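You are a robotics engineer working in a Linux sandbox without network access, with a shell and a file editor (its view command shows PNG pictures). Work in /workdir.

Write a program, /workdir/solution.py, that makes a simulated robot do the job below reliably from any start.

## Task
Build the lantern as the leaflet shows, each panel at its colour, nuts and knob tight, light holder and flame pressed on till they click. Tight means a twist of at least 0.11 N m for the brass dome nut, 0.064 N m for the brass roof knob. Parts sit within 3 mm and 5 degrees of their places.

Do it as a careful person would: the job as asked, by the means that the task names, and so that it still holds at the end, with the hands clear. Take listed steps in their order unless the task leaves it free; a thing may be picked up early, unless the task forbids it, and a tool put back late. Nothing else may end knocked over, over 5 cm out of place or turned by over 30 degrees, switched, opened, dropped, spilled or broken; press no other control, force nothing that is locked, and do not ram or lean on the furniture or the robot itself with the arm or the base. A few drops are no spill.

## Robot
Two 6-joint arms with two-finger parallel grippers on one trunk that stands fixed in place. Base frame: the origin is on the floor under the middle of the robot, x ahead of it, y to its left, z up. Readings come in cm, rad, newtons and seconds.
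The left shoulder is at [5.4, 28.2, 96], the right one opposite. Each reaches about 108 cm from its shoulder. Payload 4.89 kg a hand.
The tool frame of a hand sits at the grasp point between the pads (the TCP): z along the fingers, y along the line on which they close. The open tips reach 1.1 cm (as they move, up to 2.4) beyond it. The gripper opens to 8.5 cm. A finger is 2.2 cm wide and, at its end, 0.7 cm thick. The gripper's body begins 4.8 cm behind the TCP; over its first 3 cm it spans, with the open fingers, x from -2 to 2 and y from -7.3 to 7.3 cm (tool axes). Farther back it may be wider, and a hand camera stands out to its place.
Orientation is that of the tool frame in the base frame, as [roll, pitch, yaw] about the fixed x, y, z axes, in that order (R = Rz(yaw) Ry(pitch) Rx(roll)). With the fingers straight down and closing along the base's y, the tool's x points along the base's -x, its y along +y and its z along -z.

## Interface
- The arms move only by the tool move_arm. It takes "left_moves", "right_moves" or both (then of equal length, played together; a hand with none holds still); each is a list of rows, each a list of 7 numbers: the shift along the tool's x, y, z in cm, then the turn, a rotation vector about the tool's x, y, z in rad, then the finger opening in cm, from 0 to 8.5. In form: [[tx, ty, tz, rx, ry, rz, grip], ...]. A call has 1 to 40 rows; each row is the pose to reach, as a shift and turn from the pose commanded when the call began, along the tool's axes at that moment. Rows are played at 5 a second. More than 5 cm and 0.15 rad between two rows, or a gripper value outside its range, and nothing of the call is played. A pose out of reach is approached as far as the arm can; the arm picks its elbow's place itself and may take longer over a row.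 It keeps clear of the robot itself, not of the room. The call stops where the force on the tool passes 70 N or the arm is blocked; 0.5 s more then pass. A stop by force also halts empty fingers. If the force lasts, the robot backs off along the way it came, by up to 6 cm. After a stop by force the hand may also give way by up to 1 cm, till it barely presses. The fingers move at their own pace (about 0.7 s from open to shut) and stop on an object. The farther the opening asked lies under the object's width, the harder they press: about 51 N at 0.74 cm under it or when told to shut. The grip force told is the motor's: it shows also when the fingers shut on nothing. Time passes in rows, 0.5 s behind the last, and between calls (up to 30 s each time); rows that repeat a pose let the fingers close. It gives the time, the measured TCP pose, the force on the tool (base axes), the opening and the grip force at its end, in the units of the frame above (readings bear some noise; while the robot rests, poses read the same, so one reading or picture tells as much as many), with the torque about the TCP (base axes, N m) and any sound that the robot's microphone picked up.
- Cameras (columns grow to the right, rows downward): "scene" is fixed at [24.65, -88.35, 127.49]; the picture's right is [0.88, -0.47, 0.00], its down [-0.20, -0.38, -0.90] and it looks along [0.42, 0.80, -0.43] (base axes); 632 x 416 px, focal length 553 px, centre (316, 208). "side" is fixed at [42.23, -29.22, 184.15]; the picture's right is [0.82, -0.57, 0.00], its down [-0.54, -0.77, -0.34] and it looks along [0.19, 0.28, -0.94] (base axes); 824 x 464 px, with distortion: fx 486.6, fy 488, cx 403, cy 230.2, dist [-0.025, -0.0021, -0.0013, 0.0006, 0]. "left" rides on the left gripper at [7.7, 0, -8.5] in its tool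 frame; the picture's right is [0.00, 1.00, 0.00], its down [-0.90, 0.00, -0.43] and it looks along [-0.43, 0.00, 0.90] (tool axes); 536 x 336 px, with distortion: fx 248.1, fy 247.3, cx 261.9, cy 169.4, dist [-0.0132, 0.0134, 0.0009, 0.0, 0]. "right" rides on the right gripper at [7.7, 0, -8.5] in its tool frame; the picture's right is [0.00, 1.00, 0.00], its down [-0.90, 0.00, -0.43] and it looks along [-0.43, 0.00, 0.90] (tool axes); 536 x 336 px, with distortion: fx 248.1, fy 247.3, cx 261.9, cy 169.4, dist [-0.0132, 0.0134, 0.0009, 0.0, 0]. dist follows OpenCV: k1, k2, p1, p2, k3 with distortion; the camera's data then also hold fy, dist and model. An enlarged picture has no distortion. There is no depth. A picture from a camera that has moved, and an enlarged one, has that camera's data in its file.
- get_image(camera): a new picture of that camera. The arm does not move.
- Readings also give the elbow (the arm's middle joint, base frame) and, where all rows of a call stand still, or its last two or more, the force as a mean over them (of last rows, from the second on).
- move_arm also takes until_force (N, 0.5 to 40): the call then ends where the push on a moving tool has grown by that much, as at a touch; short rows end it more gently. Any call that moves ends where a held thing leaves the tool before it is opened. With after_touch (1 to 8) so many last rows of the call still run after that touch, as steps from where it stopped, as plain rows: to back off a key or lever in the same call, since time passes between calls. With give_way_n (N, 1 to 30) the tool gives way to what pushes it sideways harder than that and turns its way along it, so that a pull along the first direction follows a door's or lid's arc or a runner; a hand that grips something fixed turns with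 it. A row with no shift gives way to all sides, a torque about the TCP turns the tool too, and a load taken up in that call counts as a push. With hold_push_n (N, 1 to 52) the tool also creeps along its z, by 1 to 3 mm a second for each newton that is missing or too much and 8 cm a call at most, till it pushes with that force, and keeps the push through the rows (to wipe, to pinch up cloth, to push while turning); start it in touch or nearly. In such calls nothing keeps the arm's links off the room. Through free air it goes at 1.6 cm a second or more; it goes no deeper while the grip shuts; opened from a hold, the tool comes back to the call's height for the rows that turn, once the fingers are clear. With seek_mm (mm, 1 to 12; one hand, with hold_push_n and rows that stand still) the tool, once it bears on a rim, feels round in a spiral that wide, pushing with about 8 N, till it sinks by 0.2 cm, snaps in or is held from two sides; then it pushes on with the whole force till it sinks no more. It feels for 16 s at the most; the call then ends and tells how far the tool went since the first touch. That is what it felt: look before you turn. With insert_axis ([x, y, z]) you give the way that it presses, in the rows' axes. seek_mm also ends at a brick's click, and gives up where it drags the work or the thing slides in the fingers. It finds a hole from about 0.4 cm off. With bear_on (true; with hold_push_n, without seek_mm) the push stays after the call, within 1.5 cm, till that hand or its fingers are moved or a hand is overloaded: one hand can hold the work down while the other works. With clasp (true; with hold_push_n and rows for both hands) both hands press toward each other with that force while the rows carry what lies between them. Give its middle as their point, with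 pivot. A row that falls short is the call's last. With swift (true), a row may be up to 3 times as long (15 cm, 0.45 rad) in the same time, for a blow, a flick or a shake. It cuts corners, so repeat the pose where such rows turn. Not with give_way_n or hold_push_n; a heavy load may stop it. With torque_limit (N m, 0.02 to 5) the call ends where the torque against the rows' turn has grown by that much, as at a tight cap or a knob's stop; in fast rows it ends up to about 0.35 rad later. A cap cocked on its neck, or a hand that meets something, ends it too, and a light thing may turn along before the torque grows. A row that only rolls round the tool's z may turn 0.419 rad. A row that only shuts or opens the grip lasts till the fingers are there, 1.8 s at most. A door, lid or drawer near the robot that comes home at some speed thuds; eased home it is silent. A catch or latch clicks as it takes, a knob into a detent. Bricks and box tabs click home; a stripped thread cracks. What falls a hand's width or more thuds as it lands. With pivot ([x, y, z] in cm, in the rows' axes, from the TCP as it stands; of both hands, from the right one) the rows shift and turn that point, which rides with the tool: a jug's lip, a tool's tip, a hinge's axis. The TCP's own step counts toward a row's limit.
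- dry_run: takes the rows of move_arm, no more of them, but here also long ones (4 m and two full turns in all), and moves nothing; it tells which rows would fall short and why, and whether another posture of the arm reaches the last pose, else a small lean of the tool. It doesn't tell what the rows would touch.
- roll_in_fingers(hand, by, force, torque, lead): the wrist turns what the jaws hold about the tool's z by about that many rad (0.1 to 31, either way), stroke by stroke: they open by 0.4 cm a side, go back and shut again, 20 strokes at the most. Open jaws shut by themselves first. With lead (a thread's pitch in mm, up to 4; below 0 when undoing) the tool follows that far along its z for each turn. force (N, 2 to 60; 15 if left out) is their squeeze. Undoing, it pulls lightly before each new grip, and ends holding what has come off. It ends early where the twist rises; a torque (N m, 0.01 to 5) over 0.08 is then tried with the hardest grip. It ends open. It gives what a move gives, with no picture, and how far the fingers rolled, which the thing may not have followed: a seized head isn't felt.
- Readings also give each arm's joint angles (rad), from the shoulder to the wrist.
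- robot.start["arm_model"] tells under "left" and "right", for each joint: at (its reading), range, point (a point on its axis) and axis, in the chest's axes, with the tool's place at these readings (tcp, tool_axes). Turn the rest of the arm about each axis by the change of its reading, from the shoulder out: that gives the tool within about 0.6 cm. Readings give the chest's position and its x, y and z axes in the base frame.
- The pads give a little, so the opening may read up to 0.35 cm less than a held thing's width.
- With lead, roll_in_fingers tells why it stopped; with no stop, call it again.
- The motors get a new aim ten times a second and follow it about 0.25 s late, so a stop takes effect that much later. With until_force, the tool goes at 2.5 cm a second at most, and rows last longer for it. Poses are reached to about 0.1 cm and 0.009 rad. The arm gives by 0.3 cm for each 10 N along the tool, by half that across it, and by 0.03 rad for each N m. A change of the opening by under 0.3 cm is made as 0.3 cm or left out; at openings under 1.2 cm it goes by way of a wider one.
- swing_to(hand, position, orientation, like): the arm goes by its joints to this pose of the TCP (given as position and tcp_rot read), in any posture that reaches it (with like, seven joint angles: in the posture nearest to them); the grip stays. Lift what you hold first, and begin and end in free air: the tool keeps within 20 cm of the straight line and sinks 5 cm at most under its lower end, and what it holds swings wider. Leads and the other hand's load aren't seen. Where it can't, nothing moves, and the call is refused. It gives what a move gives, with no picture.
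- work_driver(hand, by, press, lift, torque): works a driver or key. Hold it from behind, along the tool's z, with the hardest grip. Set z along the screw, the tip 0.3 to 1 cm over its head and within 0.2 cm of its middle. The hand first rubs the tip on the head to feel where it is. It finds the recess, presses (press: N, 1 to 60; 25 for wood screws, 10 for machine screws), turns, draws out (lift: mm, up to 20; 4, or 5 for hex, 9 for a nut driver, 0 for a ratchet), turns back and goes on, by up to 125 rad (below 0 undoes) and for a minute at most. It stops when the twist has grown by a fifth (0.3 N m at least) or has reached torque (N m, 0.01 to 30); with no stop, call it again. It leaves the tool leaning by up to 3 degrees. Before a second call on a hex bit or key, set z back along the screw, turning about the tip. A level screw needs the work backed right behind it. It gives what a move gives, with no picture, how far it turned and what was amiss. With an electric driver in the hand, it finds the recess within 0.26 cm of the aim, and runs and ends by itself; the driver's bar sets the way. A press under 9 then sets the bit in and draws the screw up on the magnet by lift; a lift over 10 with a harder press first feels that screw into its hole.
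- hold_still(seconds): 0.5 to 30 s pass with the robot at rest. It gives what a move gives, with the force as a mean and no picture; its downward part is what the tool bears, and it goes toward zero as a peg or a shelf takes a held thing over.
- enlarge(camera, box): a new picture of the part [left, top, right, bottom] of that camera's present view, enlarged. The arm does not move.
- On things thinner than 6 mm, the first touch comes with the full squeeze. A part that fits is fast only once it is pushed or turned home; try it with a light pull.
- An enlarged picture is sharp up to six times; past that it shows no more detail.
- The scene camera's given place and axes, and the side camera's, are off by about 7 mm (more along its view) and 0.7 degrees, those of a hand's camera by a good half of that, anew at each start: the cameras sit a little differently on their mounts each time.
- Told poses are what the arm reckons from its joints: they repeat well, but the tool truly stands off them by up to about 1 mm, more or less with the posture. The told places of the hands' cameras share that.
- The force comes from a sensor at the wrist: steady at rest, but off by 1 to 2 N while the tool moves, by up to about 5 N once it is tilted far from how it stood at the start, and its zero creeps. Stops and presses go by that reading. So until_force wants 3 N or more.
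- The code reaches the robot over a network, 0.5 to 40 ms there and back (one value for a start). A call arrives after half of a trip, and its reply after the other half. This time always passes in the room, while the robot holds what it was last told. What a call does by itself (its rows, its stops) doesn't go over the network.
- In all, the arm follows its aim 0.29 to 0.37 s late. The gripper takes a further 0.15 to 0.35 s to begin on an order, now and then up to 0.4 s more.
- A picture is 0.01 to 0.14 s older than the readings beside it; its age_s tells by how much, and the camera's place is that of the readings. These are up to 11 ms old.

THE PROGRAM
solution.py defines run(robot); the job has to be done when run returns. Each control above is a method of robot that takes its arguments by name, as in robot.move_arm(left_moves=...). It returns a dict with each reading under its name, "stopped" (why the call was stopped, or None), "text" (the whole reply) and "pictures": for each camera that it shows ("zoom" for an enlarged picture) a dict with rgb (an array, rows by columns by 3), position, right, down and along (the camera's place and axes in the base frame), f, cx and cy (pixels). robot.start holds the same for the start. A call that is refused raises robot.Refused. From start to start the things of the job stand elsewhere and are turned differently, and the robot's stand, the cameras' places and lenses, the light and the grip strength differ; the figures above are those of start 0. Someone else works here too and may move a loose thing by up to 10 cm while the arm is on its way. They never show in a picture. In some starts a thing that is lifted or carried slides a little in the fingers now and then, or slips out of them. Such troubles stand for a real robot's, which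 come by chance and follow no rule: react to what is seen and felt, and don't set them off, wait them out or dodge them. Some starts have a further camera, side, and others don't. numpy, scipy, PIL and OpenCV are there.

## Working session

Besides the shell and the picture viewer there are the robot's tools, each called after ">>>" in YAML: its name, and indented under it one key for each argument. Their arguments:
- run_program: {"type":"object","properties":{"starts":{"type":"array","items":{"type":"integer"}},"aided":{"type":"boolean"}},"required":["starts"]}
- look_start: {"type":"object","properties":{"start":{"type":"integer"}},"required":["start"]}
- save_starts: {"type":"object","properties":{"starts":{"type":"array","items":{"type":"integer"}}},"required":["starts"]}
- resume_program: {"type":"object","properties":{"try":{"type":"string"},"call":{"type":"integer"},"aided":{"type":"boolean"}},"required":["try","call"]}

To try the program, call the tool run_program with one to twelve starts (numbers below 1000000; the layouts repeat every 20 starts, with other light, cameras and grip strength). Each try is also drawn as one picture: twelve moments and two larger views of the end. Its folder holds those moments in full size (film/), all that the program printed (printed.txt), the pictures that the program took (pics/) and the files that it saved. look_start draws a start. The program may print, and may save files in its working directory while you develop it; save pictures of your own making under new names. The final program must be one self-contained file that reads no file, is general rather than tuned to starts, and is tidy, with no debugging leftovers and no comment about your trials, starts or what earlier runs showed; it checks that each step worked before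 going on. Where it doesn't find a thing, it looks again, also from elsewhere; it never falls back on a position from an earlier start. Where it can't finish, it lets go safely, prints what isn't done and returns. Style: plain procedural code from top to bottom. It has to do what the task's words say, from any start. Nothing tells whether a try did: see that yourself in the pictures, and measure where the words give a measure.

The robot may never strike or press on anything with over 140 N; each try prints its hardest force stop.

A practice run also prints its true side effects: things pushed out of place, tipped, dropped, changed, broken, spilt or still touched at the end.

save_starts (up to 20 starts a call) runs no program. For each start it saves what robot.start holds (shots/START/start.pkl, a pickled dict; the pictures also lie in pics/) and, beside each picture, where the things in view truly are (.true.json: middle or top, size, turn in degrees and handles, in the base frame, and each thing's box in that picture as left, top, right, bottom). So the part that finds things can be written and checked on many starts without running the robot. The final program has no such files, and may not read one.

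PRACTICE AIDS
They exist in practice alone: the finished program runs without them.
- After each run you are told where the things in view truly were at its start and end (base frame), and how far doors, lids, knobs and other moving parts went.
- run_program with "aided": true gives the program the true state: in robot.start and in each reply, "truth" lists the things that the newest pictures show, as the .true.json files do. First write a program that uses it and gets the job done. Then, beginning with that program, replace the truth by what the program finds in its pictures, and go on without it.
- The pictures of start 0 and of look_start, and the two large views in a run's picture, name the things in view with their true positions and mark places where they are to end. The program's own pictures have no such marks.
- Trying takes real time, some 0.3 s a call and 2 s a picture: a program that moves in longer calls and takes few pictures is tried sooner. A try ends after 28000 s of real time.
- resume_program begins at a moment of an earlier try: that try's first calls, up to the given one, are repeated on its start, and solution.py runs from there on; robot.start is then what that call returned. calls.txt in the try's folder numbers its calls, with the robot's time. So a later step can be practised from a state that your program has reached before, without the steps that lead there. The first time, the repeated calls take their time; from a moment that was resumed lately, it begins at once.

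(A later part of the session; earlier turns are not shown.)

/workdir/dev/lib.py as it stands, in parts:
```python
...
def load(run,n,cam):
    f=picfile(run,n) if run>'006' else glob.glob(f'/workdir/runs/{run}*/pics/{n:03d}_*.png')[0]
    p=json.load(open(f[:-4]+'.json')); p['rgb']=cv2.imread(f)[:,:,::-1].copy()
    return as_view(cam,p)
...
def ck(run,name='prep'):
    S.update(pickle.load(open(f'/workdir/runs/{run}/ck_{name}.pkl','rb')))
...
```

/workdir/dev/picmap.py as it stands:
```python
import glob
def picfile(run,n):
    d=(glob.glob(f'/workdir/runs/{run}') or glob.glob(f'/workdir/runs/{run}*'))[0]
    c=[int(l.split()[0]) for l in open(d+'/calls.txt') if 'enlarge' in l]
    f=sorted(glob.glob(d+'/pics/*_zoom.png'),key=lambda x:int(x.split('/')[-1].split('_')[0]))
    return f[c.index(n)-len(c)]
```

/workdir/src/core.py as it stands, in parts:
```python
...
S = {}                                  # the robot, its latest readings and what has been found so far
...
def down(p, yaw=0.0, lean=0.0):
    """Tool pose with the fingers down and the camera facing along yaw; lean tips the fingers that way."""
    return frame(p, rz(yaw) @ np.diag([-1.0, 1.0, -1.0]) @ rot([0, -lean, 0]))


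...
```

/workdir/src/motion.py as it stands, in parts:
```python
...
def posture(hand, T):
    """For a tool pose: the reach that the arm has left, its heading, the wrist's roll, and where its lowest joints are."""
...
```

```bash
cd /workdir && cat src/steps.py
```

```text
# ---------------------------------------------------------------- the lantern

def on_base(z, xy=(0, 0, 0), yaw=0.0):
    return S['base'] @ frame(xy + z * UP, rz(yaw))


def post_place(a, z=BASE_FLOOR):
    """Pose of the post that is turned by a on the base, so that its grooves face its neighbours."""
    return on_base(z, rz(a) @ (-5, 5, 0), a)


def all_round(T, turns):
    return [T @ M for M in standing(turns)]


def record(kind, T):
    S['done'].append((kind, inv(S['base']) @ T))
    S['built'] += [apply(inv(S['base']) @ T, piece) for piece in pieces_of(kind)]


def sight(wanted, hand='right'):
    """Measures things on the lantern, given as (kind, expected pose), from opposite sides. Gives None for what is not there."""
    targets = [(apply(T, POST_HEIGHT * UP), 2.2) if kind == 'post' else (middle(kind, T), size_of(kind) + 0.8) for kind, T in wanted]
    over = np.mean([point for point, _ in targets], 0)
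    ahead = bearing(over - S['shoulder', hand])
    views = []
    for yaw in sorted((ahead + 1.4, ahead - 1.7), key=lambda a: abs(wrap(a - bearing(-S['aim', hand][:3, 0])))):
        travel(hand, above(hand, raised(down(over, yaw), 6)), grip=None if S['held', hand] else 8.5)
        views.append([look(hand, point, radius) for point, radius in targets])
    found = []
    for (kind, T), pair in zip(wanted, zip(*views)):
        share, T = measure(kind, T, list(pair), FIRM if kind != 'post' else (0.3, 0.3, 0.15, 0.004, 0.004, 0.08))
        found.append(None if share < 0.27 else by_notches(T, pair) if kind == 'post' else T)
    return found


def refined(*wanted, hand='right'):
    """The poses of things on the lantern: as they are seen, or else as they are expected."""
    return [T if P is None else P for (_, T), P in zip(wanted, sight(wanted, hand))]


def rod_tops(corners):
    return [T[:3, 3] for T in refined(*[('rod', on_base(ROD_TOP, c)) for c in corners])]


def landmark():
    """The part that shows best where the lantern stands, and its height."""
    return ('top', POST_TOP) if any(kind == 'frame' for kind, _ in S['done']) else ('base', 0.0)


def find_lantern():
    """Measures anew where the lantern stands. Returns how far it has moved."""
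    (kind, z), before = landmark(), S['base']
    T, = sight([(kind, on_base(z))])
    if T is None:
        quality, T, _ = examine(kind, on_base(z), 11)
        T, = refined((kind, T if quality > 0.75 else on_base(z)))
    yaw = bearing(before[:3, 0])
    S['base'] = frame(vec(*T[:2, 3], before[2, 3]), rz(yaw + wrap(bearing(T[:3, 0]) - yaw, QUARTER)))
    return max(norm(apply(S['base'], c) - apply(before, c)) for c in CORNERS)


def seems_unmoved(hand):
    kind, z = landmark()
    share, T = measure(kind, on_base(z), [look(hand, on_base(z)[:3, 3], 10)], FIRM)
    return share > 0.27 and norm((T - on_base(z))[:2, 3]) < 0.4


def was_left_at(T):
    """Whether the part in question last left the fingers about over T."""
    return S['last'] is not None and not carrier() and norm((S['last'] - T)[:2, 3]) < 4


def is_there(kind, T, leeway=0.33):
    """Looks whether the part that last left the fingers sits at T."""
    P = sight([(kind, T)])[0] if was_left_at(T) else None
    if P is None:
        return False
    miss = middle(kind, P) - middle(kind, T)
    square = kind not in ('post', 'frame', 'roof') or abs(wrap(bearing(P[:3, 0]) - bearing(T[:3, 0]))) < 0.3
    return square and norm(miss[:2]) < 0.45 and abs(miss[2]) < leeway and P[2, 2] > 0.997


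def handiest(poses, width, hand='right'):
    """Of these tool poses, the one that leaves the hand and its wrist the most room."""
    tall = obstacles()
    poses = [G for G in poses if reachable(hand, G)]
    if not poses:
        raise Trouble('the hand cannot get to the place on the lantern')
    return min(poses, key=lambda G: abs(posture(hand, G)[2]) - 0.3 * posture(hand, G)[0] - 3 * min(clearance(hand, G, width, tall), 2.5))


def hover(goals):
    """Brings the load to whichever of these poses, just over its seat, suits the hand best. Returns the tool's pose."""
    hand = carrier()
    kind, H = S['held', hand][0], check_hold(hand)
    G = handiest([raised(T @ inv(H), 2.5) for T in goals], opening(hand) + 1.2, hand)
    travel(hand, above(hand, G))
    if kind != 'frame' and not seems_unmoved(hand):
        if find_lantern() > 0.3:
            raise Trouble('the lantern has been moved')
        travel(hand, above(hand, G))
    G = bring(hand, raised(G, -2.5) @ H)
    if not is_ready(hand, *S['held', hand], goals):
        raise Trouble('the %s has slid in the fingers' % kind)
    short = lower(hand, 2.5)
    return raised(G, short + 0.4) if short > 0.2 else G


def enter(G, depth, push=3.0):
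    """Lowers the load from G by depth. Where it lands on a rim, it pecks at places further and further round."""
    hand = carrier()
    kind, H = S['held', hand]
    spread, twist = (0.6 if kind in SIDES else 1, 1, 1), 0.007 * (kind in ('frame', 'roof', *SIDES))
    for k in range(25):
        there = G @ H @ frame(0.06 * k ** 0.5 * level(2.4 * k) * spread, rz(twist * wrap(k, 3))) @ inv(H)
        go(hand, at_height(S['aim', hand], G[2, 3]), there)
        settle(hand, there)
        if lower(hand, S['aim', hand][2, 3] - G[2, 3] + depth, push, 0.12) < 0.2:
            return
    raise Trouble('the %s does not go in' % kind)


def seat(T, inward=0.0):
    """Lowers the load until it rests, which should be at the height of T. If it stops short, it is wiggled."""
    hand = carrier()
    kind, H = S['held', hand]

    def left():
        return (tcp(hand) @ H)[2, 3] - T[2, 3]

    if left() > 2.0:
        lower(hand, left() - 1.5, 8.0, 0.45)
    towards = inward * unit((S['base'][:3, 3] - tcp(hand)[:3, 3]) * (1, 1, 0) + 1e-9)
    for twist in (0.0, 0.04, -0.08, 0.04):
        play(hand, [shifted(S['aim', hand], np.r_[towards + 0.1 * UP, 0, 0, twist * (kind == 'post')])] * 2)
        lower(hand, left() + 0.6, 5.0, 0.15)
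        if left() < 0.25:
            break
    if left() > 1.0 + 0.25 * np.ptp(corners_of(kind)[:, 2]):
        raise Trouble('the %s does not go down to its place' % kind)


def leave(kind, T):
    let_go('right')
    if not is_there(kind, T):
        raise Trouble('the %s does not sit at its place' % kind)


def press(T, width, pushes, turns=4):
    """Presses on the point T with the fingertips, harder and harder, till it clicks. Returns how far above T they end."""
    G = handiest([P @ tips_at((0, 0, 0), 0, 0, width) for P in all_round(T, turns)], width)
    travel('right', raised(G, 4.0), grip=width)
    settle('right', raised(G, 4.0))
    touched = lower('right', S['aim', 'right'][2, 3] - G[2, 3] + 0.6, 5.0, 0.2) > 0.2
    for push in pushes:
        if touched and tcp('right')[2, 3] - G[2, 3] > -1.4 and not S['clicked']:
            yielding = frame(0.015 * force('right') * (1, 1, 0)) @ S['aim', 'right']
            play('right', [yielding] * 10, hold_push_n=push)
    high = tcp('right')[2, 3] - G[2, 3]
    ease('right')
    if width:
        set_fingers('right', 1.6)       # lest they hold what has come between them
    go('right', raised(S['aim', 'right'], 2.0))
    return high


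def click_home(kind, T, top, width):
    if not S['clicked']:
        press(raised(T, top), width, (12, 22, 32, 42, 50))
    if not (S['clicked'] and is_there(kind, T)):
        raise Trouble('the %s does not click home' % kind)
    record(kind, T)


def put_holder():
    if not (S['clicked'] or is_there('holder', on_base(BASE_FLOOR + 0.1))):
        find_lantern()
        goals = all_round(on_base(2.8), 24)
        fetch('holder', goals)
        enter(hover(goals), 0.75, 10.0)
        lower('right', 0.8, 4.0, 0.15)
        let_go('right')
    click_home('holder', on_base(BASE_FLOOR), 0.5, 1.3)


def draw_near():
    """Slides the lantern, by the holder, as far as it takes for the right hand to reach over all four rods."""
    tops = [down(on_base(ROD_TOP + 13.5, c)[:3, 3]) for c in CORNERS]
    way = next((d for d in np.arange(0, 9, 0.5) if all(posture('right', frame((-d, 0, 0)) @ T)[0] > 0.7 for T in tops)), 9)
    if way > 0.5:
        width, height = GRIPS['holder']
        G = handiest([on_base(BASE_FLOOR) @ tips_at(height * UP, a, 0, width) for a in SIDES.values()], width + 1.2)
        travel('right', raised(G, 2.0), grip=width + 1.2)
        if lower('right', 2.0) > 0.3:
            raise Trouble('something is in the way of the fingers at the holder')
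        set_fingers('right', 0.0)
        go('right', frame((-way, 0, 0)) @ S['aim', 'right'], step=0.4)
        S['base'] = frame((-way, 0, 0)) @ S['base']
        set_fingers('right', width + 1.2)
        find_lantern()


def put_light():
    if not is_there('light', on_base(2.3)):
        goals = all_round(raised(flatten(*refined(('holder', on_base(BASE_FLOOR)))), 1.8), 24)
        fetch('light', goals)
        enter(hover(goals), 0.95)
        lower('right', 0.9, 4.0, 0.15)
        leave('light', on_base(2.3))
    record('light', on_base(2.3))


def put_flame():
    T = flatten(*refined(('light', on_base(2.3))))
    if not (S['clicked'] or is_there('flame', on_base(4.85))):
        goals = all_round(raised(T, 3.45), 24)
        fetch('flame', goals)
        enter(hover(goals), 0.85, 10.0)
        lower('right', 0.7, 4.0, 0.15)
        let_go('right')
    click_home('flame', frame(vec(*T[:2, 3], on_base(4.68)[2, 3]), S['base'][:3, :3]), 2.05, 0.7)


def put_post(a):
    if not is_there('post', post_place(a)):
        goals = [frame(rod_tops([rz(a) @ (-5, 5, 0)])[0] + 0.4 * UP, post_place(a)[:3, :3])]
        fetch('post', goals)
        enter(hover(goals), 1.2)
        seat(post_place(a), 0.05)
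        leave('post', post_place(a))
    record('post', post_place(a))


def grooves(hand, a):
    """The poses of a panel just over the grooves on the side that faces a. Each hand measures them for itself."""
    posts = refined(('post', post_place(a - QUARTER)), ('post', post_place(a + np.pi)), hand=hand)
    ends = apply(posts[0], (0.85, 0, POST_HEIGHT)), apply(posts[1], (0, -0.85, POST_HEIGHT))
    return all_round(frame((ends[0] + ends[1]) / 2 + 0.4 * UP, rz(bearing(ends[0] - ends[1]) - QUARTER)), 2)


def put_panel(colour):
    a = SIDES[colour]
    place = on_base(BASE_FLOOR, 5 * level(a), a)
    if not was_left_at(place):
        hands = [carrier()] if carrier() else [hand for hand in ('right', 'left') if posture(hand, down(place[:3, 3] + 20 * UP))[0] > -10]
        goals = {hand: grooves(hand, a) for hand in hands}
        fetch(colour, goals[hands[0]])
        enter(hover(goals.get(carrier()) or grooves(carrier(), a)), 1.2)
        seat(place)
        let_go(carrier())
    elif not is_there(colour, place, 0.6):
        S['last'] = frame(4.5 * level(bearing(place[:3, 0]))) @ place
        raise Trouble('the %s panel is not in its grooves' % colour)
    if abs(press(raised(place, PANEL_HEIGHT), 0.0, (10,), 2)) > 0.33:
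        S['last'] = frame(4.5 * level(bearing(place[:3, 0]))) @ place
        raise Trouble('the %s panel does not sit at its place' % colour)
    record(colour, place)


def square_posts():
    """Turns back any post that the panels have twisted, holding it by the strip of its top that is outside them."""
    for _ in range(3):
        find_lantern()
        posts = zip(SIDES.values(), refined(*[('post', post_place(a)) for a in SIDES.values()]))
        twisted = [(a, T) for a, T in posts if abs(wrap(bearing(T[:3, 0]) - bearing(post_place(a)[:3, 0]), QUARTER)) > 0.045]
        if not twisted:
            return
        for a, T in twisted:
            square = frame(T[:3, 3], post_place(a)[:3, :3])
            G = handiest([square @ tips_at((*xy, POST_HEIGHT - 1.0), yaw + b, 0, 2.2)
                          for xy, yaw in (((0, 1.55), QUARTER), ((-1.55, 0), 0)) for b in (0, np.pi)], 3.0)
            travel('right', raised(G, 3.5), grip=3.0)
            settle('right', raised(G, 3.5))
            if lower('right', 3.5) < 0.3:
                set_fingers('right', 2.0)
                set_fingers('right', 3.0)


def put_frame():
    if not is_there('frame', on_base(POST_TOP)):
        tops = np.array(rod_tops(CORNERS))
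        arms = (tops - tops.mean(0)) @ (1, 1j, 0) / (np.array(CORNERS) @ (1, 1j, 0))
        goals = all_round(frame(tops.mean(0) + 0.4 * UP, rz(np.angle(arms.mean()))), 4)
        fetch('frame', goals)
        enter(hover(goals), 1.2)
        seat(on_base(POST_TOP))
        leave('frame', on_base(POST_TOP))
    record('frame', on_base(POST_TOP))


def screw_on(kind, T, top, torque):
    """Sets a nut or knob on the thread that ends at top, and turns it down to T until it is tight."""
    width, height = GRIPS[kind]
    seated = frame(vec(*top[:2], T[2, 3])) @ tips_at((height + 0.05) * UP, 0, 0, width)
    if is_there(kind, raised(T, 0.25), 0.5):
        G = handiest([shifted(seated, (0, 0, 0.25, 0, 0, a)) for a in np.arange(12) * np.pi / 6], width + 1.2)
        travel('right', raised(G, 2.5), grip=width + 1.2)
        lower('right', 2.5)
    else:
        goals = all_round(frame(top + 0.4 * UP), 12)
        fetch(kind, goals)
        settle('right', hover(goals))
        lower('right', 1.6, 3.0, 0.1)
        part_with('right')
    for _ in range(7):
        before = tcp('right')
        reply = note(S['robot'].roll_in_fingers(hand='right', by=13, force=15, torque=torque, lead=0.8))
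        S['aim', 'right'], S['grip', 'right'] = tcp('right'), opening('right')
        if reply['stopped']:
            break
        lower('right', tcp('right')[2, 3] - max(before[2, 3] - 0.16, seated[2, 3]), 3.0, 0.1)
        settle('right', before)
    if 'torque asked for' not in (reply['stopped'] or '') or not is_there(kind, T):
        raise Trouble('the %s does not go tight' % kind)
    record(kind, T)


def put_nut(corner):
    screw_on('nut', on_base(FRAME_TOP, corner), rod_tops([corner])[0], 0.16)


def put_roof():
    if not is_there('roof', on_base(ROOF_FOOT)):
        goals = all_round(raised(flatten(*refined(('frame', on_base(POST_TOP)))), 1.4), 4)
        fetch('roof', goals)
        enter(hover(goals), 0.95)
        seat(on_base(ROOF_FOOT))
        leave('roof', on_base(ROOF_FOOT))
    record('roof', on_base(ROOF_FOOT))


def put_knob():
    screw_on('knob', on_base(ROOF_FOOT + 3.96), refined(('roof', on_base(ROOF_FOOT)))[0][:3, 3] + 4.85 * UP, 0.1)


# ---------------------------------------------------------------- the job

def back_off():
    """Opens empty fingers and lifts the hands. If both are empty, the lantern is measured anew, as it may have been pushed."""
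    for hand in ('right', 'left'):
        if not S['held', hand] and S['grip', hand] < opening(hand) + 0.1:
            let_go(hand)
        go(hand, above(hand, S['aim', hand]))
    if 'leaflet' in S and not carrier():
        find_lantern()


def persist(step, *arguments):
    """Does a step. When it goes wrong, the hands back off and it begins again from where things now are."""
    S.update(last=None, failed=[], clicked=False)
    troubles = []
    while len(troubles) < 12 and sum('not to be found' in trouble for trouble in troubles) < 2:
        S['attempt'] = len(troubles)
        try:
            if troubles:
                back_off()
            return step(*arguments)
        except (Trouble, S['robot'].Refused) as trouble:
            troubles.append(str(trouble))
    raise Trouble(troubles[-1])


def get_bearings():
    S['base'] = calibrate('right', 'base')
    S['leaflet'] = S['base'][:3, 3] + (14.5, 0, 0)
    take_stock(survey(*lookouts('roof')[0]), ['roof'])
    calibrate('left', 'post', S['base'][2, 3] + TRAY - TABLE)
    take_stock(survey(*lookouts('post')[0]), ['post', *SIDES])


def stand_clear():
    """Puts down whatever a hand still holds, and takes both hands away from the lantern."""
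    if carrier() and S['width', carrier()] > 8:
        hand_over(carrier(), [])
    if carrier():
        set_down(carrier())
    park('left')
    park('right')


JOB = [('finding the base', get_bearings), ('light holder', put_holder), ('drawing the base near', draw_near),
       ('tea light', put_light), ('flame', put_flame),
       *[('post', put_post, a) for a in (-QUARTER, np.pi, 0.0, QUARTER)],
       *[(colour + ' panel', put_panel, colour) for colour in ('blue', 'yellow', 'pink', 'green')],
       ('squaring the posts', square_posts), ('top frame', put_frame),
       *[('nut', put_nut, CORNERS[k]) for k in (0, 3, 1, 2)], ('roof', put_roof), ('knob', put_knob)]


def run(robot):
    begin(robot)
    for number, (_, step, *arguments) in enumerate(JOB):
        try:
            persist(step, *arguments)
        except Trouble as trouble:
            print('Stopped: %s. Not done: %s.' % (trouble, ', '.join(name for name, *_ in JOB[number:])))
            break
    else:
        print('The lantern is built.')
    try:
        persist(stand_clear)
    except Trouble as trouble:
        print('The hands could not be taken away: %s.' % trouble)
```

```bash
cd /workdir && python3 lg.py 021_start40 570 640 | cut -c1-230 | tail -60; grep -E "^ ?(63[0-9]) " runs/021_start40/res.txt | cut -c1-200
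```

```text
 605 1084.7 move l {} [50. 49.02 108.51] F [0.9 -1.5 0.4] w 8.51 | hardest press of base, trunk or arm so far: 65 N stops so far: 1
 606 1085.8 move l {} [50. 49.02 107.96] F [1. -1.5 0.9] w 8.51 | hardest press of base, trunk or arm so far: 65 N stops so far: 1
 607 1089.4 move r {} [80.88 -8. 93.17] F [0. -0.6 0.] w 8.51 | hardest press of base, trunk or arm so far: 65 N stops so far: 1
 608 1090.4 move r {} [80.73 -7.94 93.39] F [0. -0.2 -0.3] w 8.51 | hardest press of base, trunk or arm so far: 65 N stops so far: 1
 610 1093.7 move r {} [80.76 -7.95 93.38] F [0.2 -0.3 0.3] w 8.51 | hardest press of base, trunk or arm so far: 65 N stops so far: 1
 611 1093.7 meas #225 post n2 sh 0.36 [78.88 -7.14 74.25] yaw 17.8 tilt 2.2 TRUE [79.3, -7.6] z75.8 y175.0 t0 ag 0.57
 611 1093.7 meas #226 post n2 sh 0.35 [78.79 -6.9 74.02] yaw 17.8 tilt 3.6 TRUE [79.3, -7.6] z75.8 y175.0 t0 ag 0.56
 611 1093.7 meas #227 post n2 sh 0.32 [78.77 -17.66 75.44] yaw -131.3 tilt 90.5 TRUE [79.3, -7.6] z75.8 y175.0 t0 ag 0.30
 611 1093.7 meas #228 post n2 sh 0.26 [79.88 -9.68 74.38] yaw 113.9 tilt 11.6 TRUE [79.3, -7.6] z75.8 y175.0 t0 ag 0.55
 611 1093.7 meas #229 post n2 sh 0.37 [78.87 -7.31 73.94] yaw -68.8 tilt 1.2 TRUE [79.3, -7.6] z75.8 y175.0 t0
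 611 1093.7 examined post q 1.03 [78.93 -7.42 73.94] yaw -68.8 tilt 0.0
 612 1099.3 move r {} [78.58 5.32 93.32] F [-0.1 -0.2 -0.2] w 8.51 | hardest press of base, trunk or arm so far: 65 N stops so far: 1
 614 1102.5 move r {} [78.59 5.32 93.34] F [0. -0.1 0.1] w 8.51 | hardest press of base, trunk or arm so far: 65 N stops so far: 1
 615 1102.5 meas #230 post n2 sh 0.76 [77.89 3.82 75.6] yaw 83.6 tilt 84.6 TRUE [82.3, 7.9] z74.0 y132.0 t83 ag 0.83
 615 1102.5 meas #231 post n2 sh 0.71 [77.87 3.81 75.61] yaw 79.2 tilt 84.0 TRUE [82.3, 7.9] z74.0 y132.0 t83 ag 0.81
 615 1102.5 examined post q 1.58 [77.89 3.82 75.6] yaw 83.6 tilt 84.6
 615 1102.5 take post
 615 1102.5 grip right [79.16 4.92 77.22] z [0.26 0.23 -0.94] x [-0.71 -0.62 -0.34] w 2.2 3.6
 616 1106.2 move r {} [78.58 5.3 93.57] F [0.7 -0.3 0.7] w 8.51 | hardest press of base, trunk or arm so far: 65 N stops so far: 1
 617 1108.6 move r {} [79.24 4.85 93.64] F [0.1 0.9 -0.4] w 3.58 | hardest press of base, trunk or arm so far: 65 N stops so far: 1
 619 1110.3 move r {} [79.22 4.85 81.12] F [0.3 0.1 0.3] w 3.58 | hardest press of base, trunk or arm so far: 65 N stops so far: 1
 620 1110.3 meas #232 post n1 sh 0.66 [86.88 11.57 76.76] yaw 41.2 tilt 95.4 TRUE [82.3, 7.9] z74.0 y132.0 t83
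 620 1110.3 meas #233 post n4 sh 0.58 [86.87 11.54 76.81] yaw 41.6 tilt 95.5 TRUE [82.3, 7.9] z74.0 y132.0 t83
 621 1111.4 move r {} [79.1 4.79 81.11] F [0.4 -0.2 0.7] w 3.58 | hardest press of base, trunk or arm so far: 65 N stops so far: 1
 622 1114.5 move r {u3.0} [79.09 4.82 77.23] F [0.4 -0.1 0.5] w 3.58 | hardest press of base, trunk or arm so far: 65 N stops so far: 1
 623 1116.3 move r {} [79.09 4.82 77.22] F [0.4 -0.6 0.4] w 2.21 | hardest press of base, trunk or arm so far: 65 N stops so far: 1
 624 1118.4 move r {u25.0} [79.08 4.81 80.27] F [-0.2 0.1 -1.1] w 2.21 | hardest press of base, trunk or arm so far: 65 N stops so far: 1
 624 1118.4 set_down right
 625 1118.4 hold #239 r post fits 6 sh 0.16 d [0. -0. 0.] rot [-0. 0. -0.]
 625 1118.4 free_place right
 625 1118.4 -> free_place [82.38 2.74 74.6] yaw -36.0 tilt 0.1
 626 1125.3 move r {} [81.28 3.56 89.78] F [-2.8 2. -2.6] w 2.21 | hardest press of base, trunk or arm so far: 65 N stops so far: 1
 626 1125.3 bring right 0
 627 1125.3 hold #245 r post fits 6 sh 0.25 d [0.28 -0. -0.07] rot [-0. -0. 0.]
 628 1126.6 move r {} [81.28 3.53 86.96] F [-2.6 1.8 -1.5] w 2.21 | hardest press of base, trunk or arm so far: 65 N stops so far: 1
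 629 1126.6 hold #251 r post fits 6 sh 0.20 d [0. -0. -0.] rot [-0. -0. -0.]
 630 1127.8 move r {} [81.28 3.53 86.97] F [-2.5 1.8 -1.6] w 2.21 | hardest press of base, trunk or arm so far: 65 N stops so far: 1
 630 1127.8 -> bring [81.27 3.57 84.5] yaw -36.0 tilt 104.2
 631 1131.1 move r {u3.0} [81.29 3.53 84.33] F [-2.4 0.9 -0.7] w 2.21 | hardest press of base, trunk or arm so far: 65 N stops so far: 1 s14 TOUCH
 632 1133.0 move r {} [81.29 3.53 84.34] F [-2.6 1.3 -1.2] w 3.46 | hardest press of base, trunk or arm so far: 65 N stops so far: 1
 633 1134.0 move r {} [77.83 6. 85.88] F [-2.6 2. -2.3] w 3.46 | right hand out of reach, approached as far as the arm can: row 2 (row 2: the arm would meet the robot's body; short by 0.6 cm and 0.0 rad) hardest press of base, tru
 634 1134.9 move r {} [77.85 6. 85.86] F [-2.3 2. -2.] w 3.46 | right hand out of reach, approached as far as the arm can: row 1 (row 1: the arm would meet the robot's body; short by 0.6 cm and 0.0 rad) hardest press of base, trun
 634 1134.9 locate post
 635 1137.3 move r {} [77.81 6.06 100.76] F [-4. 2. -1.7] w 3.46 | hardest press of base, trunk or arm so far: 65 N stops so far: 1
 636 1139.8 move r {} [81.43 4.11 109.81] F [29.9 2.4 -8.4] w 8.0 | right hand out of reach, approached as far as the arm can: row 2 (row 2: the arm would meet the robot's body; short by 0.3 cm and 0.105 rad) hardest press of base
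 636 1139.8 !! locate the right hand was stopped on its way: s3 (right hand): the force on the tool passed its limit at 222 N (the readings are from after the stop); the commanded pose is now the measured one
 636 1139.8 !! put_post the right hand was stopped on its way: s3 (right hand): the force on the tool passed its limit at 222 N (the readings are from after the stop); the commanded pose is now the measured one
 636 1139.8 back_off
 637 1142.0 move r {} [83.1 -0.63 118.85] F [236.6 40.9 143.9] w 6.72 | hardest press of base, trunk or arm so far: 65 N stops so far: 3, the hardest at 496 N s1 (right hand): the force on the tool passed its limit at 496 N (the r
 637 1142.0 !! back_off the right hand was stopped on its way: s1 (right hand): the force on the tool passed its limit at 496 N (the readings are from after the stop); the commanded pose is now the measured one
 637 1142.0 back_off
 638 1143.3 move r {} [87.12 1.3 97.14] F [107.1 -27.5 -30.7] w 5.28 | right hand out of reach, approached as far as the arm can: row 5 (row 5: joint 3 at its end (1 is at the shoulder); short by 0.2 cm and 0.052 rad) hardest pres
 638 1143.3 !! back_off the right hand was stopped on its way: s5 (right hand): the force on the tool passed its limit at 348 N (the readings are from after the stop); the commanded pose is now the measured one
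 638 1143.3 back_off
 639 1143.8 move r {} [88.39 -1.21 95.61] F [68. -19. 4.2] w 5.09 | hardest press of base, trunk or arm so far: 65 N stops so far: 5, the hardest at 496 N s1 (right hand): the force on the tool passed its limit at 469 N (the readi
 639 1143.8 !! back_off the right hand was stopped on its way: s1 (right hand): the force on the tool passed its limit at 469 N (the readings are from after the stop); the commanded pose is now the measured one
 639 1143.8 back_off
 640 1144.4 move r {} [88.57 -1.47 93.06] F [59.3 -19.3 -13.4] w 7.2 | the right forearm leant on something, up to 229 N hardest press of base, trunk or arm so far: 112 N stops so far: 6, the hardest at 496 N s1 (right hand): the 
 640 1144.4 !! back_off the right hand was stopped on its way: s1 (right hand): the force on the tool passed its limit at 452 N (the readings are from after the stop); the commanded pose is now the measured one
 640 1144.4 back_off
 630 r n2  move [-0. -0. -0.] err mm [ 0.14 -0.41 -0.3 ] rot mrad [-7.  1.  1.] F [-2.5  1.8 -1.6] w 2.21 38N 
 631 r n21 move [ 0.  0. -5.] err mm [ 0.24 -0.41 23.3 ] rot mrad [-6.  0.  1.] F [-2.4  0.9 -0.7] w 2.21 39N {'until_force': 3.0}
 632 r n3  move [0. 0. 0.] err mm [ 0.24 -0.41  0.1 ] rot mrad [-6.  0.  1.] F [-2.6  1.3 -1.2] w 3.46 0N 
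 633 r n3  move [-3.93  2.84  1.72] err mm [ 4.89 -4.16 -1.74] rot mrad [-7. -1.  0.] F [-2.6  2.  -2.3] w 3.46 0N 
 634 r n2  move [-0.49  0.42  0.17] err mm [ 5.09 -4.16 -1.94] rot mrad [-6.  1.  0.] F [-2.3  2.  -2. ] w 3.46 0N 
 635 r n9  move [ 0.    0.   14.93] err mm [-0.4   0.6  -0.26] rot mrad [-1.  6. -0.] F [-4.   2.  -1.7] w 3.46 0N 
 636 r n22 move [ 4.56 -3.31 -2.09] err mm [ -9.83  14.25 111.1 ] rot mrad [-1290.  -644.   904.] F [29.9  2.4 -8.4] w 8.00 0N 
 637 r n2  move [0. 0. 0.] err mm [ 16.7 -47.4  90.4] rot mrad [  88. -236. -326.] F [236.6  40.9 143.9] w 6.72 0N 
 638 r n9  move [0. 0. 0.] err mm [  40.2   19.3 -217.1] rot mrad [-474.  902.   53.] F [107.1 -27.5 -30.7] w 5.28 0N 
 639 r n9  move [0.  0.  3.1] err mm [ 12.7  -25.1  -46.27] rot mrad [-354.  711. -123.] F [ 68.  -19.    4.2] w 5.09 0N 
```

```bash
cd /workdir && python3 lg.py 021_start46 | cut -c1-150; python3 lg.py 021_start47 | cut -c1-150 | head -60
```

```text
021_start46 last:  219 385.1 CHECKPOINT flame
      275 492.4 !! INJECTED drop of post at [ 84.29 -7.74 102.63]
      275 492.4 !! hover the post slipped out of the fingers
      330 608.0 !! seat the post does not go down to its place
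      363 652.0 !! seat the post does not go down to its place
      420 759.0 !! seat the post does not go down to its place
      447 796.2 !! seat the post does not go down to its place
      477 836.8 !! seat the post does not go down to its place
      533 943.0 !! seat the post does not go down to its place
      561 981.4 !! seat the post does not go down to its place
      590 1020.9 !! seat the post does not go down to its place
      600 1037.9 GAVE UP post0 step time
021_start47 last: 1767 3367.2 CHECKPOINT pink
      188 328.4 !! INJECTED drop of flame at [ 80.23 -60.82 82.27]
      188 328.4 !! hover the flame slipped out of the fingers
      346 599.4 !! INJECTED drop of post at [79.93 11.61 94.3 ]
      346 599.4 !! set_down the post slipped out of the fingers
      381 683.5 !! free_place the post slipped out of the fingers
      594 1109.7 !! hover the post slipped out of the fingers
      745 1454.0 !! INJECTED drop of blue at [73.28 2.54 94.82]
      745 1454.0 !! hand_over the blue slipped out of the fingers
      794 1559.1 !! take the fingers did not close on the blue
      850 1681.3 !! take the fingers did not close on the blue
      895 1779.7 !! take the blue lies where no hand can take it
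      948 1889.7 !! take the fingers did not close on the blue
      994 1988.1 !! take the blue lies where no hand can take it
     1025 2040.1 GAVE UP blue step time
     1063 2109.1 !! INJECTED drop of yellow at [ 83.05 -0.48 101.13]
     1063 2109.1 !! hover the yellow slipped out of the fingers
     1114 2217.1 !! take the fingers did not close on the yellow
     1159 2317.8 !! take the yellow lies where no hand can take it
     1204 2419.2 !! take the yellow lies where no hand can take it
     1249 2518.4 !! take the yellow lies where no hand can take it
     1294 2615.4 !! take the yellow lies where no hand can take it
     1329 2690.2 GAVE UP yellow step time
     1368 2761.0 !! INJECTED drop of pink at [77.24 25.62 86.78]
     1368 2761.0 !! take the pink slipped out of the fingers
     1528 3004.1 !! enter the pink does not go in
     1646 3164.5 !! enter the pink does not go in
     1754 3345.1 GAVE UP pink step time
     1795 3418.7 !! INJECTED drop of green at [69.46 25.35 87.88]
     1795 3418.7 !! take the green slipped out of the fingers
     1938 3628.2 !! enter the green does not go in
     2043 3771.6 !! enter the green does not go in
     2058 3800.6 !! TIME UP
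```

```bash
cd /workdir && grep -n "hardest press" runs/021_start40/log.txt | head -3 | cut -c1-300; python3 lg.py 021_start40 570 605 | cut -c1-210 | tail -62; grep -l "hardest press" runs/02[01]*/log.txt runs/019*/log.txt
```

```text
170: 218  364.2    move r {'until_force': 3.0} [ 84.92 -59.75  78.92] F [-0.5  0.8 -1.2] w 1.31 | the right forearm leant on something, up to 69 N hardest press of base, trunk or arm so far: 65 N stops so far: 1 stopped in row 9 (right hand): the arm was blocked (forearm on something outside); the c
171: 219  365.8    move r {} [ 84.92 -59.74  78.92] F [-0.1  0.5 -0.9] w 2.5 | hardest press of base, trunk or arm so far: 65 N stops so far: 1
172: 220  366.9    move r {} [ 82.02 -60.68  81.12] F [-0.9  0.7 -1.1] w 2.5 | hardest press of base, trunk or arm so far: 65 N stops so far: 1
 570 1021.0 meas #215 post n2 sh 0.48 [69.35 -7.08 75.79] yaw -3.6 tilt 0.1 TRUE [69.4, -7.0] z75.8 y-94.0 t0
 570 1021.0 -> is_there 1.0
 570 1021.0 CHECKPOINT post2
 570 1021.0 put_post
 570 1021.0 -> is_there 0.0
 571 1022.5 move r {} [68.72 -17.07 95.15] F [-0.1 0.2 0.3] w 8.51 | hardest press of base, trunk or arm so far: 65 N stops so far: 1
 573 1027.4 move r {} [68.74 -17.06 95.19] F [0.1 -0.2 -0.6] w 8.51 | hardest press of base, trunk or arm so far: 65 N stops so far: 1
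 574 1028.6 move r {} [68.73 -17.05 95.09] F [1.2 0.2 0.4] w 8.51 | hardest press of base, trunk or arm so far: 65 N stops so far: 1
 575 1028.6 meas #216 rod n2 sh 0.76 [68.87 -17.07 89.79] yaw -3.5 tilt 0.0 
 575 1028.6 locate post
 576 1031.5 move r {} [49.9 -48.94 108.13] F [0.2 0.3 0.3] w 8.51 | hardest press of base, trunk or arm so far: 65 N stops so far: 1
 577 1032.6 move r {} [49.99 -49.05 108.01] F [0.3 0.4 -0.1] w 8.51 | hardest press of base, trunk or arm so far: 65 N stops so far: 1
 578 1035.0 move l {} [61.25 19.73 109.8] F [0.9 -0.6 0.7] w 8.51 | hardest press of base, trunk or arm so far: 65 N stops so far: 1
 579 1036.0 move l {} [61.24 19.69 110.01] F [1.3 -0.4 0.2] w 8.51 | hardest press of base, trunk or arm so far: 65 N stops so far: 1
 580 1036.0 detect post z74.3 0.59(79,-7) 0.53(53,-6) 0.43(53,-3) 0.43(53,39) 0.42(53,31)
 581 1039.5 move l {} [50.03 49. 108.28] F [1.3 -1.5 0.3] w 8.51 | hardest press of base, trunk or arm so far: 65 N stops so far: 1
 582 1040.6 move l {} [50.04 49.01 107.98] F [1.7 -1.4 0.7] w 8.51 | hardest press of base, trunk or arm so far: 65 N stops so far: 1
 583 1044.2 move r {} [78.79 -7.05 93.16] F [0.4 0.1 0.3] w 8.51 | hardest press of base, trunk or arm so far: 65 N stops so far: 1
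 584 1045.3 move r {} [78.69 -7.04 93.36] F [0.7 0.2 0.5] w 8.51 | hardest press of base, trunk or arm so far: 65 N stops so far: 1
 586 1048.5 move r {} [78.72 -6.97 93.4] F [-0.4 -0.5 0.7] w 8.51 | hardest press of base, trunk or arm so far: 65 N stops so far: 1
 587 1048.5 meas #217 post n2 sh 0.38 [80.27 -7.93 74.31] yaw -0.2 tilt 5.0 TRUE [79.3, -7.6] z75.8 y175.0 t0 ag 0.61
 587 1048.5 meas #218 post n2 sh 0.38 [80.31 -8.01 74.31] yaw -0.9 tilt 5.3 TRUE [79.3, -7.6] z75.8 y175.0 t0 ag 0.61
 587 1048.5 meas #219 post n2 sh 0.13 [78.42 -16.48 75.68] yaw -149.6 tilt 93.2 TRUE [79.3, -7.6] z75.8 y175.0 t0 ag 0.34
 587 1048.5 meas #220 post n2 sh 0.43 [80.25 -8.07 75.65] yaw 85.2 tilt 4.8 TRUE [79.3, -7.6] z75.8 y175.0 t0 ag 0.66
 587 1048.5 meas #221 post n2 sh 0.42 [80.35 -8.05 74.33] yaw -95.2 tilt 5.2 TRUE [79.3, -7.6] z75.8 y175.0 t0
 587 1048.5 examined post q 1.09 [80.35 -8.05 74.33] yaw -95.2 tilt 5.2
 588 1054.2 move r {} [52.94 -6.26 93.41] F [0.9 0.3 0.1] w 8.51 | hardest press of base, trunk or arm so far: 65 N stops so far: 1
 590 1057.5 move r {} [52.93 -6.28 93.4] F [0.2 0.2 0.4] w 8.51 | hardest press of base, trunk or arm so far: 65 N stops so far: 1
 591 1057.5 meas #222 post n2 sh 0.22 [53.26 -15.35 75.4] yaw 179.4 tilt 90.0 TRUE [69.4, -7.0] z75.8 y-94.0 t0 ag 0.28
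 591 1057.5 meas #223 post n2 sh 0.13 [51.91 -6.5 75.24] yaw -134.5 tilt 25.4 TRUE [69.4, -7.0] z75.8 y-94.0 t0 ag 0.27
 591 1057.5 meas #224 post n2 sh 0.13 [53.4 -6.35 74.31] yaw 0.4 tilt 2.3 TRUE [69.4, -7.0] z75.8 y-94.0 t0
 591 1057.5 examined post q 0.00 [53.16 -6.35 74.31] yaw 0.4 tilt 0.0
 592 1063.0 move r {} [49.88 -48.89 108.21] F [-0.5 0.6 0.] w 8.51 | hardest press of base, trunk or arm so far: 65 N stops so far: 1
 593 1064.0 move r {} [50.06 -49. 108.01] F [0.1 0.8 0.4] w 8.51 | hardest press of base, trunk or arm so far: 65 N stops so far: 1
 594 1066.9 move l {} [54.14 9.73 109.69] F [0.2 -1.6 -0.4] w 8.51 | hardest press of base, trunk or arm so far: 65 N stops so far: 1
 595 1067.9 move l {} [54.18 9.8 110.] F [1.1 -0.5 -0.6] w 8.51 | hardest press of base, trunk or arm so far: 65 N stops so far: 1
 596 1067.9 detect post z74.3 0.37(51,27) 0.35(51,29) 0.33(51,7) 0.33(51,19) 0.33(51,-10)
 597 1071.0 move l {} [70.24 21.83 104.05] F [0.7 -1.3 1.] w 8.51 | hardest press of base, trunk or arm so far: 65 N stops so far: 1
 598 1071.0 detect post z74.3 0.43(78,-7) 0.42(69,-5) 0.40(78,-4) 0.29(75,-7) 0.28(78,10)
 599 1073.7 move l {} [56.22 31.79 108.18] F [1.1 -0.4 -0.8] w 8.51 | hardest press of base, trunk or arm so far: 65 N stops so far: 1
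 600 1074.7 move l {} [56.24 31.78 107.98] F [1.2 -0.9 0.5] w 8.51 | hardest press of base, trunk or arm so far: 65 N stops so far: 1
 601 1074.7 detect post z74.3 0.38(51,39) 0.37(51,34) 0.34(51,28) 0.33(51,7) 0.31(51,22)
 602 1078.7 move l {} [62.2 -6.3 105.64] F [1.1 -1.6 0.] w 8.51 | hardest press of base, trunk or arm so far: 65 N stops so far: 1
 603 1079.8 move l {} [62.12 -6.22 106.08] F [1.9 -1.7 -0.6] w 8.51 | hardest press of base, trunk or arm so far: 65 N stops so far: 1
 604 1079.8 detect post z74.3 0.60(81,-8) 0.59(79,5) 0.50(78,-17) 0.49(68,-7) 0.49(80,-18)
 605 1084.7 move l {} [50. 49.02 108.51] F [0.9 -1.5 0.4] w 8.51 | hardest press of base, trunk or arm so far: 65 N stops so far: 1
runs/021_start40/log.txt
```

View /workdir/runs/021_start40/film.png

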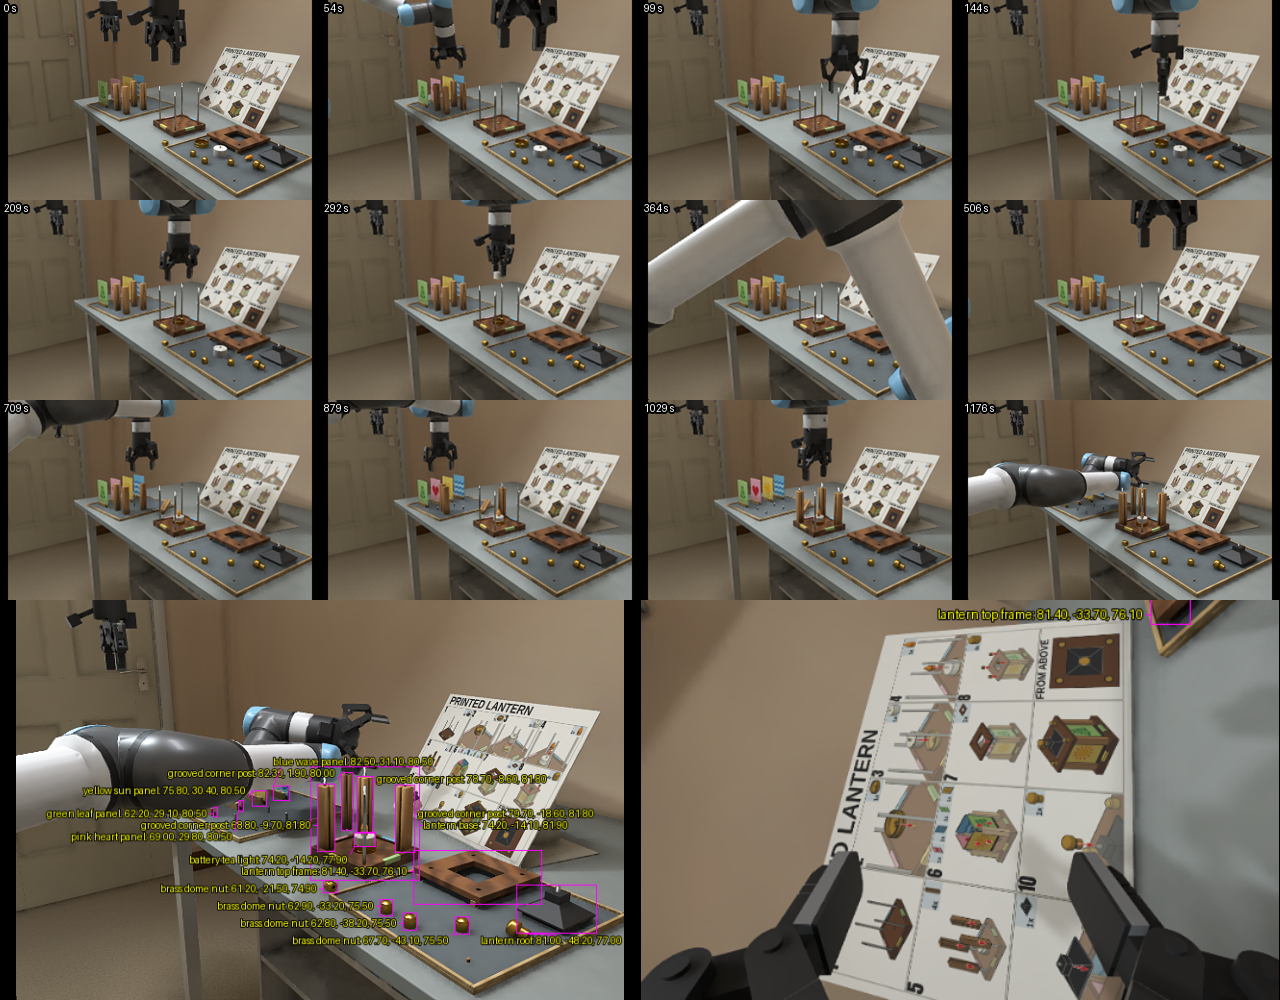

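```bash
cd /workdir && python3 lg.py 021_start40 195 222 | cut -c1-170 | grep -v meas | tail -32; sed -n '218p;636p' runs/021_start40/calls.txt | cut -c1-400; ls runs/021_start40 | grep -v '^f[0-9]' | head -30; cat dev/lib.py | head -60
```

```text
 199 334.9 examined flame q 1.59 [74.95 -44.01 75.47] yaw 46.2 tilt 94.4
 199 334.9 take flame
 199 334.9 grip right [73.23 -43.99 77.48] z [0.39 -0. -0.92] x [-0.92 0.01 -0.39] w 1.28 2.6799999999999997
 206 343.4 move r {u3.0} [73.28 -44.03 77.42] F [-0.5 0.4 0.2] w 2.72 | 
 207 345.2 will drop flame after 61
 208 347.3 move r {u4.0} [73.27 -44.02 80.37] F [-0.1 0.6 -1.] w 1.31 | 
 208 347.3 set_down right
 209 347.3 hold #83 r flame fits 4 sh 0.42 d [0.01 0. 0.02] rot [0. 0. 0.]
 209 347.3 free_place right
 209 347.3 -> free_place [86.41 -60.07 74.72] yaw 18.0 tilt 11.5
 213 358.7 bring right 0
 214 358.7 hold #87 r flame fits 4 sh 0.49 d [0.01 -0. -0.] rot [-0. 0. 0.]
 216 360.0 hold #91 r flame fits 4 sh 0.44 d [0. -0. -0.] rot [-0. 0. 0.]
 217 361.1 -> bring [84.72 -60.62 76.61] yaw 18.1 tilt 120.0
 218 364.2 move r {u3.0} [84.92 -59.75 78.92] F [-0.5 0.8 -1.2] w 1.31 | the right forearm leant on something, up to 69 N hardest press of base, trunk or arm so far: 65 N
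 219 365.8 move r {} [84.92 -59.74 78.92] F [-0.1 0.5 -0.9] w 2.5 | hardest press of base, trunk or arm so far: 65 N stops so far: 1
 220 366.9 move r {} [82.02 -60.68 81.12] F [-0.9 0.7 -1.1] w 2.5 | hardest press of base, trunk or arm so far: 65 N stops so far: 1
 220 366.9 locate flame
 221 368.5 move r {} [81.9 -60.61 94.82] F [-1.4 0.8 -1.1] w 2.5 | hardest press of base, trunk or arm so far: 65 N stops so far: 1
 222 374.7 move r {} [86.81 -59.08 98.72] F [0.5 0.3 -0.3] w 8.51 | hardest press of base, trunk or arm so far: 65 N stops so far: 1
218 364.2 s move_arm
636 1139.8 s move_arm
calls.txt
ck_flame.pkl
ck_holder.pkl
ck_light.pkl
ck_near.pkl
ck_post0.pkl
ck_post1.pkl
ck_post2.pkl
ck_prep.pkl
film
film.png
log.txt
pics
printed.txt
res.txt
solution.py
import json,glob,os,pickle,sys
from scipy.optimize import least_squares
for _f in os.environ.get('PARTS','core motion vision parts detect').split():
    exec(open(f'/workdir/src/{_f}.py').read())
np.set_printoptions(suppress=True,linewidth=180,precision=3)
for c in ('left','right','scene','side'): S['fix',c]=np.eye(4); S['grey',c]=np.float32([4.9,-.04,.01])
exec(open('/workdir/dev/picmap.py').read())
def load(run,n,cam):
    f=picfile(run,n) if run>'006' else glob.glob(f'/workdir/runs/{run}*/pics/{n:03d}_*.png')[0]
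    p=json.load(open(f[:-4]+'.json')); p['rgb']=cv2.imread(f)[:,:,::-1].copy()
    return as_view(cam,p)
def draw(view,model,T,up=1):
    im=np.ascontiguousarray(cv2.resize(view['rgb'],None,fx=up,fy=up,interpolation=cv2.INTER_CUBIC).clip(0,255).astype('u1'))
    hands=[apply(inv(T),c) for c in view.get('fingers',[])]
    for name,pieces,covers in model:
        P,N=outline(view,pieces,covers+hands,T)
        for u in (to_pixels(view,apply(T,P))+.5)*up-.5:
            cv2.circle(im,(int(round(u[0]*16)),int(round(u[1]*16))),10,(0,255,255),-1,cv2.LINE_AA,4)
    return im
def sheet(ims,out='/tmp/a.png',cols=3):
    H=max(i.shape[0] for i in ims);W=max(i.shape[1] for i in ims)
    M=np.zeros((H*((len(ims)+cols-1)//cols),W*cols,3),'u1')
    for k,i in enumerate(ims): M[k//cols*H:k//cols*H+i.shape[0],k%cols*W:k%cols*W+i.shape[1]]=i
    cv2.imwrite(out,M[:,:,::-1])
def geofit(build,g0,views,place,gs,reaches=(.25,.15,.1,.06,.05)):
    """joint fit of geometry and pose: build(g)->model, place(g,view)->T"""
    g=np.array(g0,float); g0=g.copy()
    for reach in reaches:
        obs=[]
        for v in views:
            T=place(g,v)
            for k,(name,pieces,covers) in enumerate(build(g)):
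                P,N=outline(v,pieces,covers,T)
                if len(P)<3: continue
                q=apply(T,P);uv=to_pixels(v,q);sc=v['f']/np.median(q[:,2])
                o,s=edge_offsets(v,name,uv,N,max(3,reach*sc)); m=s>0.04
                obs.append((v,k,(uv+N*o[:,None])[m],sc))
        def res(g):
            M=build(g); out=[]
            for v,k,e,sc in obs:
                T=place(g,v); d=[]
                for p in M[k][1]:
                    uv=to_pixels(v,apply(T,p)); pg=uv[hull(uv)]; ed=np.roll(pg,-1,0)-pg
                    n=np.c_[ed[:,1],-ed[:,0]]/(np.linalg.norm(ed,axis=1)[:,None]+1e-9)
                    d.append((e@n.T-(pg*n).sum(1)).max(1))
                out.append(np.min(d,0)/sc/0.02)
            return np.concatenate(out+[(g-g0)/gs])
        r=least_squares(res,g,loss='cauchy',f_scale=max(.5,reach/.1),diff_step=None,max_nfev=15); g=r.x
    print('inl',np.mean(np.abs(r.fun)<1.25).round(2),'med',(np.median(np.abs(r.fun))*.2).round(3),'mm')
    return g
def views(run,s):
    V=pickle.load(open(glob.glob(f'/workdir/runs/{run}_start{s}/views.pkl')[0],'rb'))
    for k,l in V.items():
        if k!='truth':
            for v in l: v['rgb']=v['rgb'].astype('f4')
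    if 'survey' in V: S['grey','right']=table_grey(V['survey']); S['grey','left']=table_grey(V['lsurvey'])
    return V
def true(V,n,k=None):
    l=[frame([*t['centre'][:2],t['foot_top_z'][0]],rz(np.radians(t['yaw']+90))) for t in V['truth'] if n in t['name']]
    return l if k is None else l[k]
```

```bash
cd /workdir && cat > dev/t_arm.py <<'E'
import os; os.environ['PARTS']='core motion vision parts detect handle steps'
exec(open('/workdir/dev/lib.py').read())
ck('021_start40','light')
G=down((84.92,-59.74,78.92),np.radians(18.1),np.radians(60))
print(S['shoulder','right'],posture('right',G))
st=pickle.load(open(sorted(glob.glob('shots/*/start.pkl'))[0],'rb'))
print(st['arm_model']['right']); print(st['right_joint angles'],st['right_elbow'])
G=down((77.85,6,85.86),np.radians(-36),np.radians(76)); print(posture('right',G))
E
python3 dev/t_arm.py; tail -25 dev/lib.py | cut -c1-200
```

```text
[  6.   -41.99  95.98] (np.float64(24.89079545116254), np.float64(-0.6017642608854832), np.float64(0.5788077408755934), array([[ 59.321, -62.352,  83.77 ],
       [ 51.736, -73.398,  83.77 ]]))
{'at': [0.13055, -0.02827, 0.0, 1.74952, 1.72089, 1.56992, 0.1316], 'range': [[-2.96706, 2.96706], [-1.65806, 1.95477], [0.0, 0.0], [0.03491, 2.86234], [-1.15192, 4.76475], [-2.96706, 2.96706], [-3.05433, 3.05433]], 'point': [[6.0, -42.0, 0.0], [4.2, -28.32, 0.0], [4.2, -28.32, 0.0], [4.72, -41.46, 42.48], [43.14, -36.42, 36.61], [41.49, -23.83, 36.61], [51.4, -22.52, 26.6]], 'axis': [[0.0, 0.0, 1.0], [-0.1301, 0.9915, 0.0], [0.0, 0.0, 0.0], [-0.1301, 0.9915, 0.0], [0.1301, -0.9915, 0.0], [-0.9915, -0.1301, 0.0004], [-0.0005, 0.0008, -1.0]], 'slides': [False, False, False, False, False, False, False], 'tcp': [51.4, -22.51, 12.4], 'tool_axes': [[-1.0, 0.0012, 0.0005], [0.0012, 1.0, 0.0008],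 [-0.0005, 0.0008, -1.0]]}
[0.131, -0.028, 0.0, 1.749, 1.721, 1.571, 0.131] [4.71, -41.5, 138.5]
(-10.0, np.float64(0.6976560248662536), np.float64(-0.7693114382409523), array([[53.358, 15.196, 84.744],
       [61.967,  4.926, 84.744]]))
                    uv=to_pixels(v,apply(T,p)); pg=uv[hull(uv)]; ed=np.roll(pg,-1,0)-pg
                    n=np.c_[ed[:,1],-ed[:,0]]/(np.linalg.norm(ed,axis=1)[:,None]+1e-9)
                    d.append((e@n.T-(pg*n).sum(1)).max(1))
                out.append(np.min(d,0)/sc/0.02)
            return np.concatenate(out+[(g-g0)/gs])
        r=least_squares(res,g,loss='cauchy',f_scale=max(.5,reach/.1),diff_step=None,max_nfev=15); g=r.x
    print('inl',np.mean(np.abs(r.fun)<1.25).round(2),'med',(np.median(np.abs(r.fun))*.2).round(3),'mm')
    return g
def views(run,s):
    V=pickle.load(open(glob.glob(f'/workdir/runs/{run}_start{s}/views.pkl')[0],'rb'))
    for k,l in V.items():
        if k!='truth':
            for v in l: v['rgb']=v['rgb'].astype('f4')
    if 'survey' in V: S['grey','right']=table_grey(V['survey']); S['grey','left']=table_grey(V['lsurvey'])
    return V
def true(V,n,k=None):
    l=[frame([*t['centre'][:2],t['foot_top_z'][0]],rz(np.radians(t['yaw']+90))) for t in V['truth'] if n in t['name']]
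    return l if k is None else l[k]
def ck(run,name='prep'):
    S.update(pickle.load(open(f'/workdir/runs/{run}/ck_{name}.pkl','rb')))
def lv(run,n,cam='right',w=8.5):
    v=load(run,n,cam); v['tool']=v['told']@inv(S['mount',cam])
    v['fingers']=[apply(inv(eye(v))@v['tool'],p) for p in finger_shapes(w)]; return v
def crop(im,c,r,out=400):
    return cv2.warpAffine(im,np.array([[out/2/r,0,out/2-c[0]*out/2/r],[0,out/2/r,out/2-c[1]*out/2/r]]),(out,out),flags=cv2.INTER_CUBIC)
```

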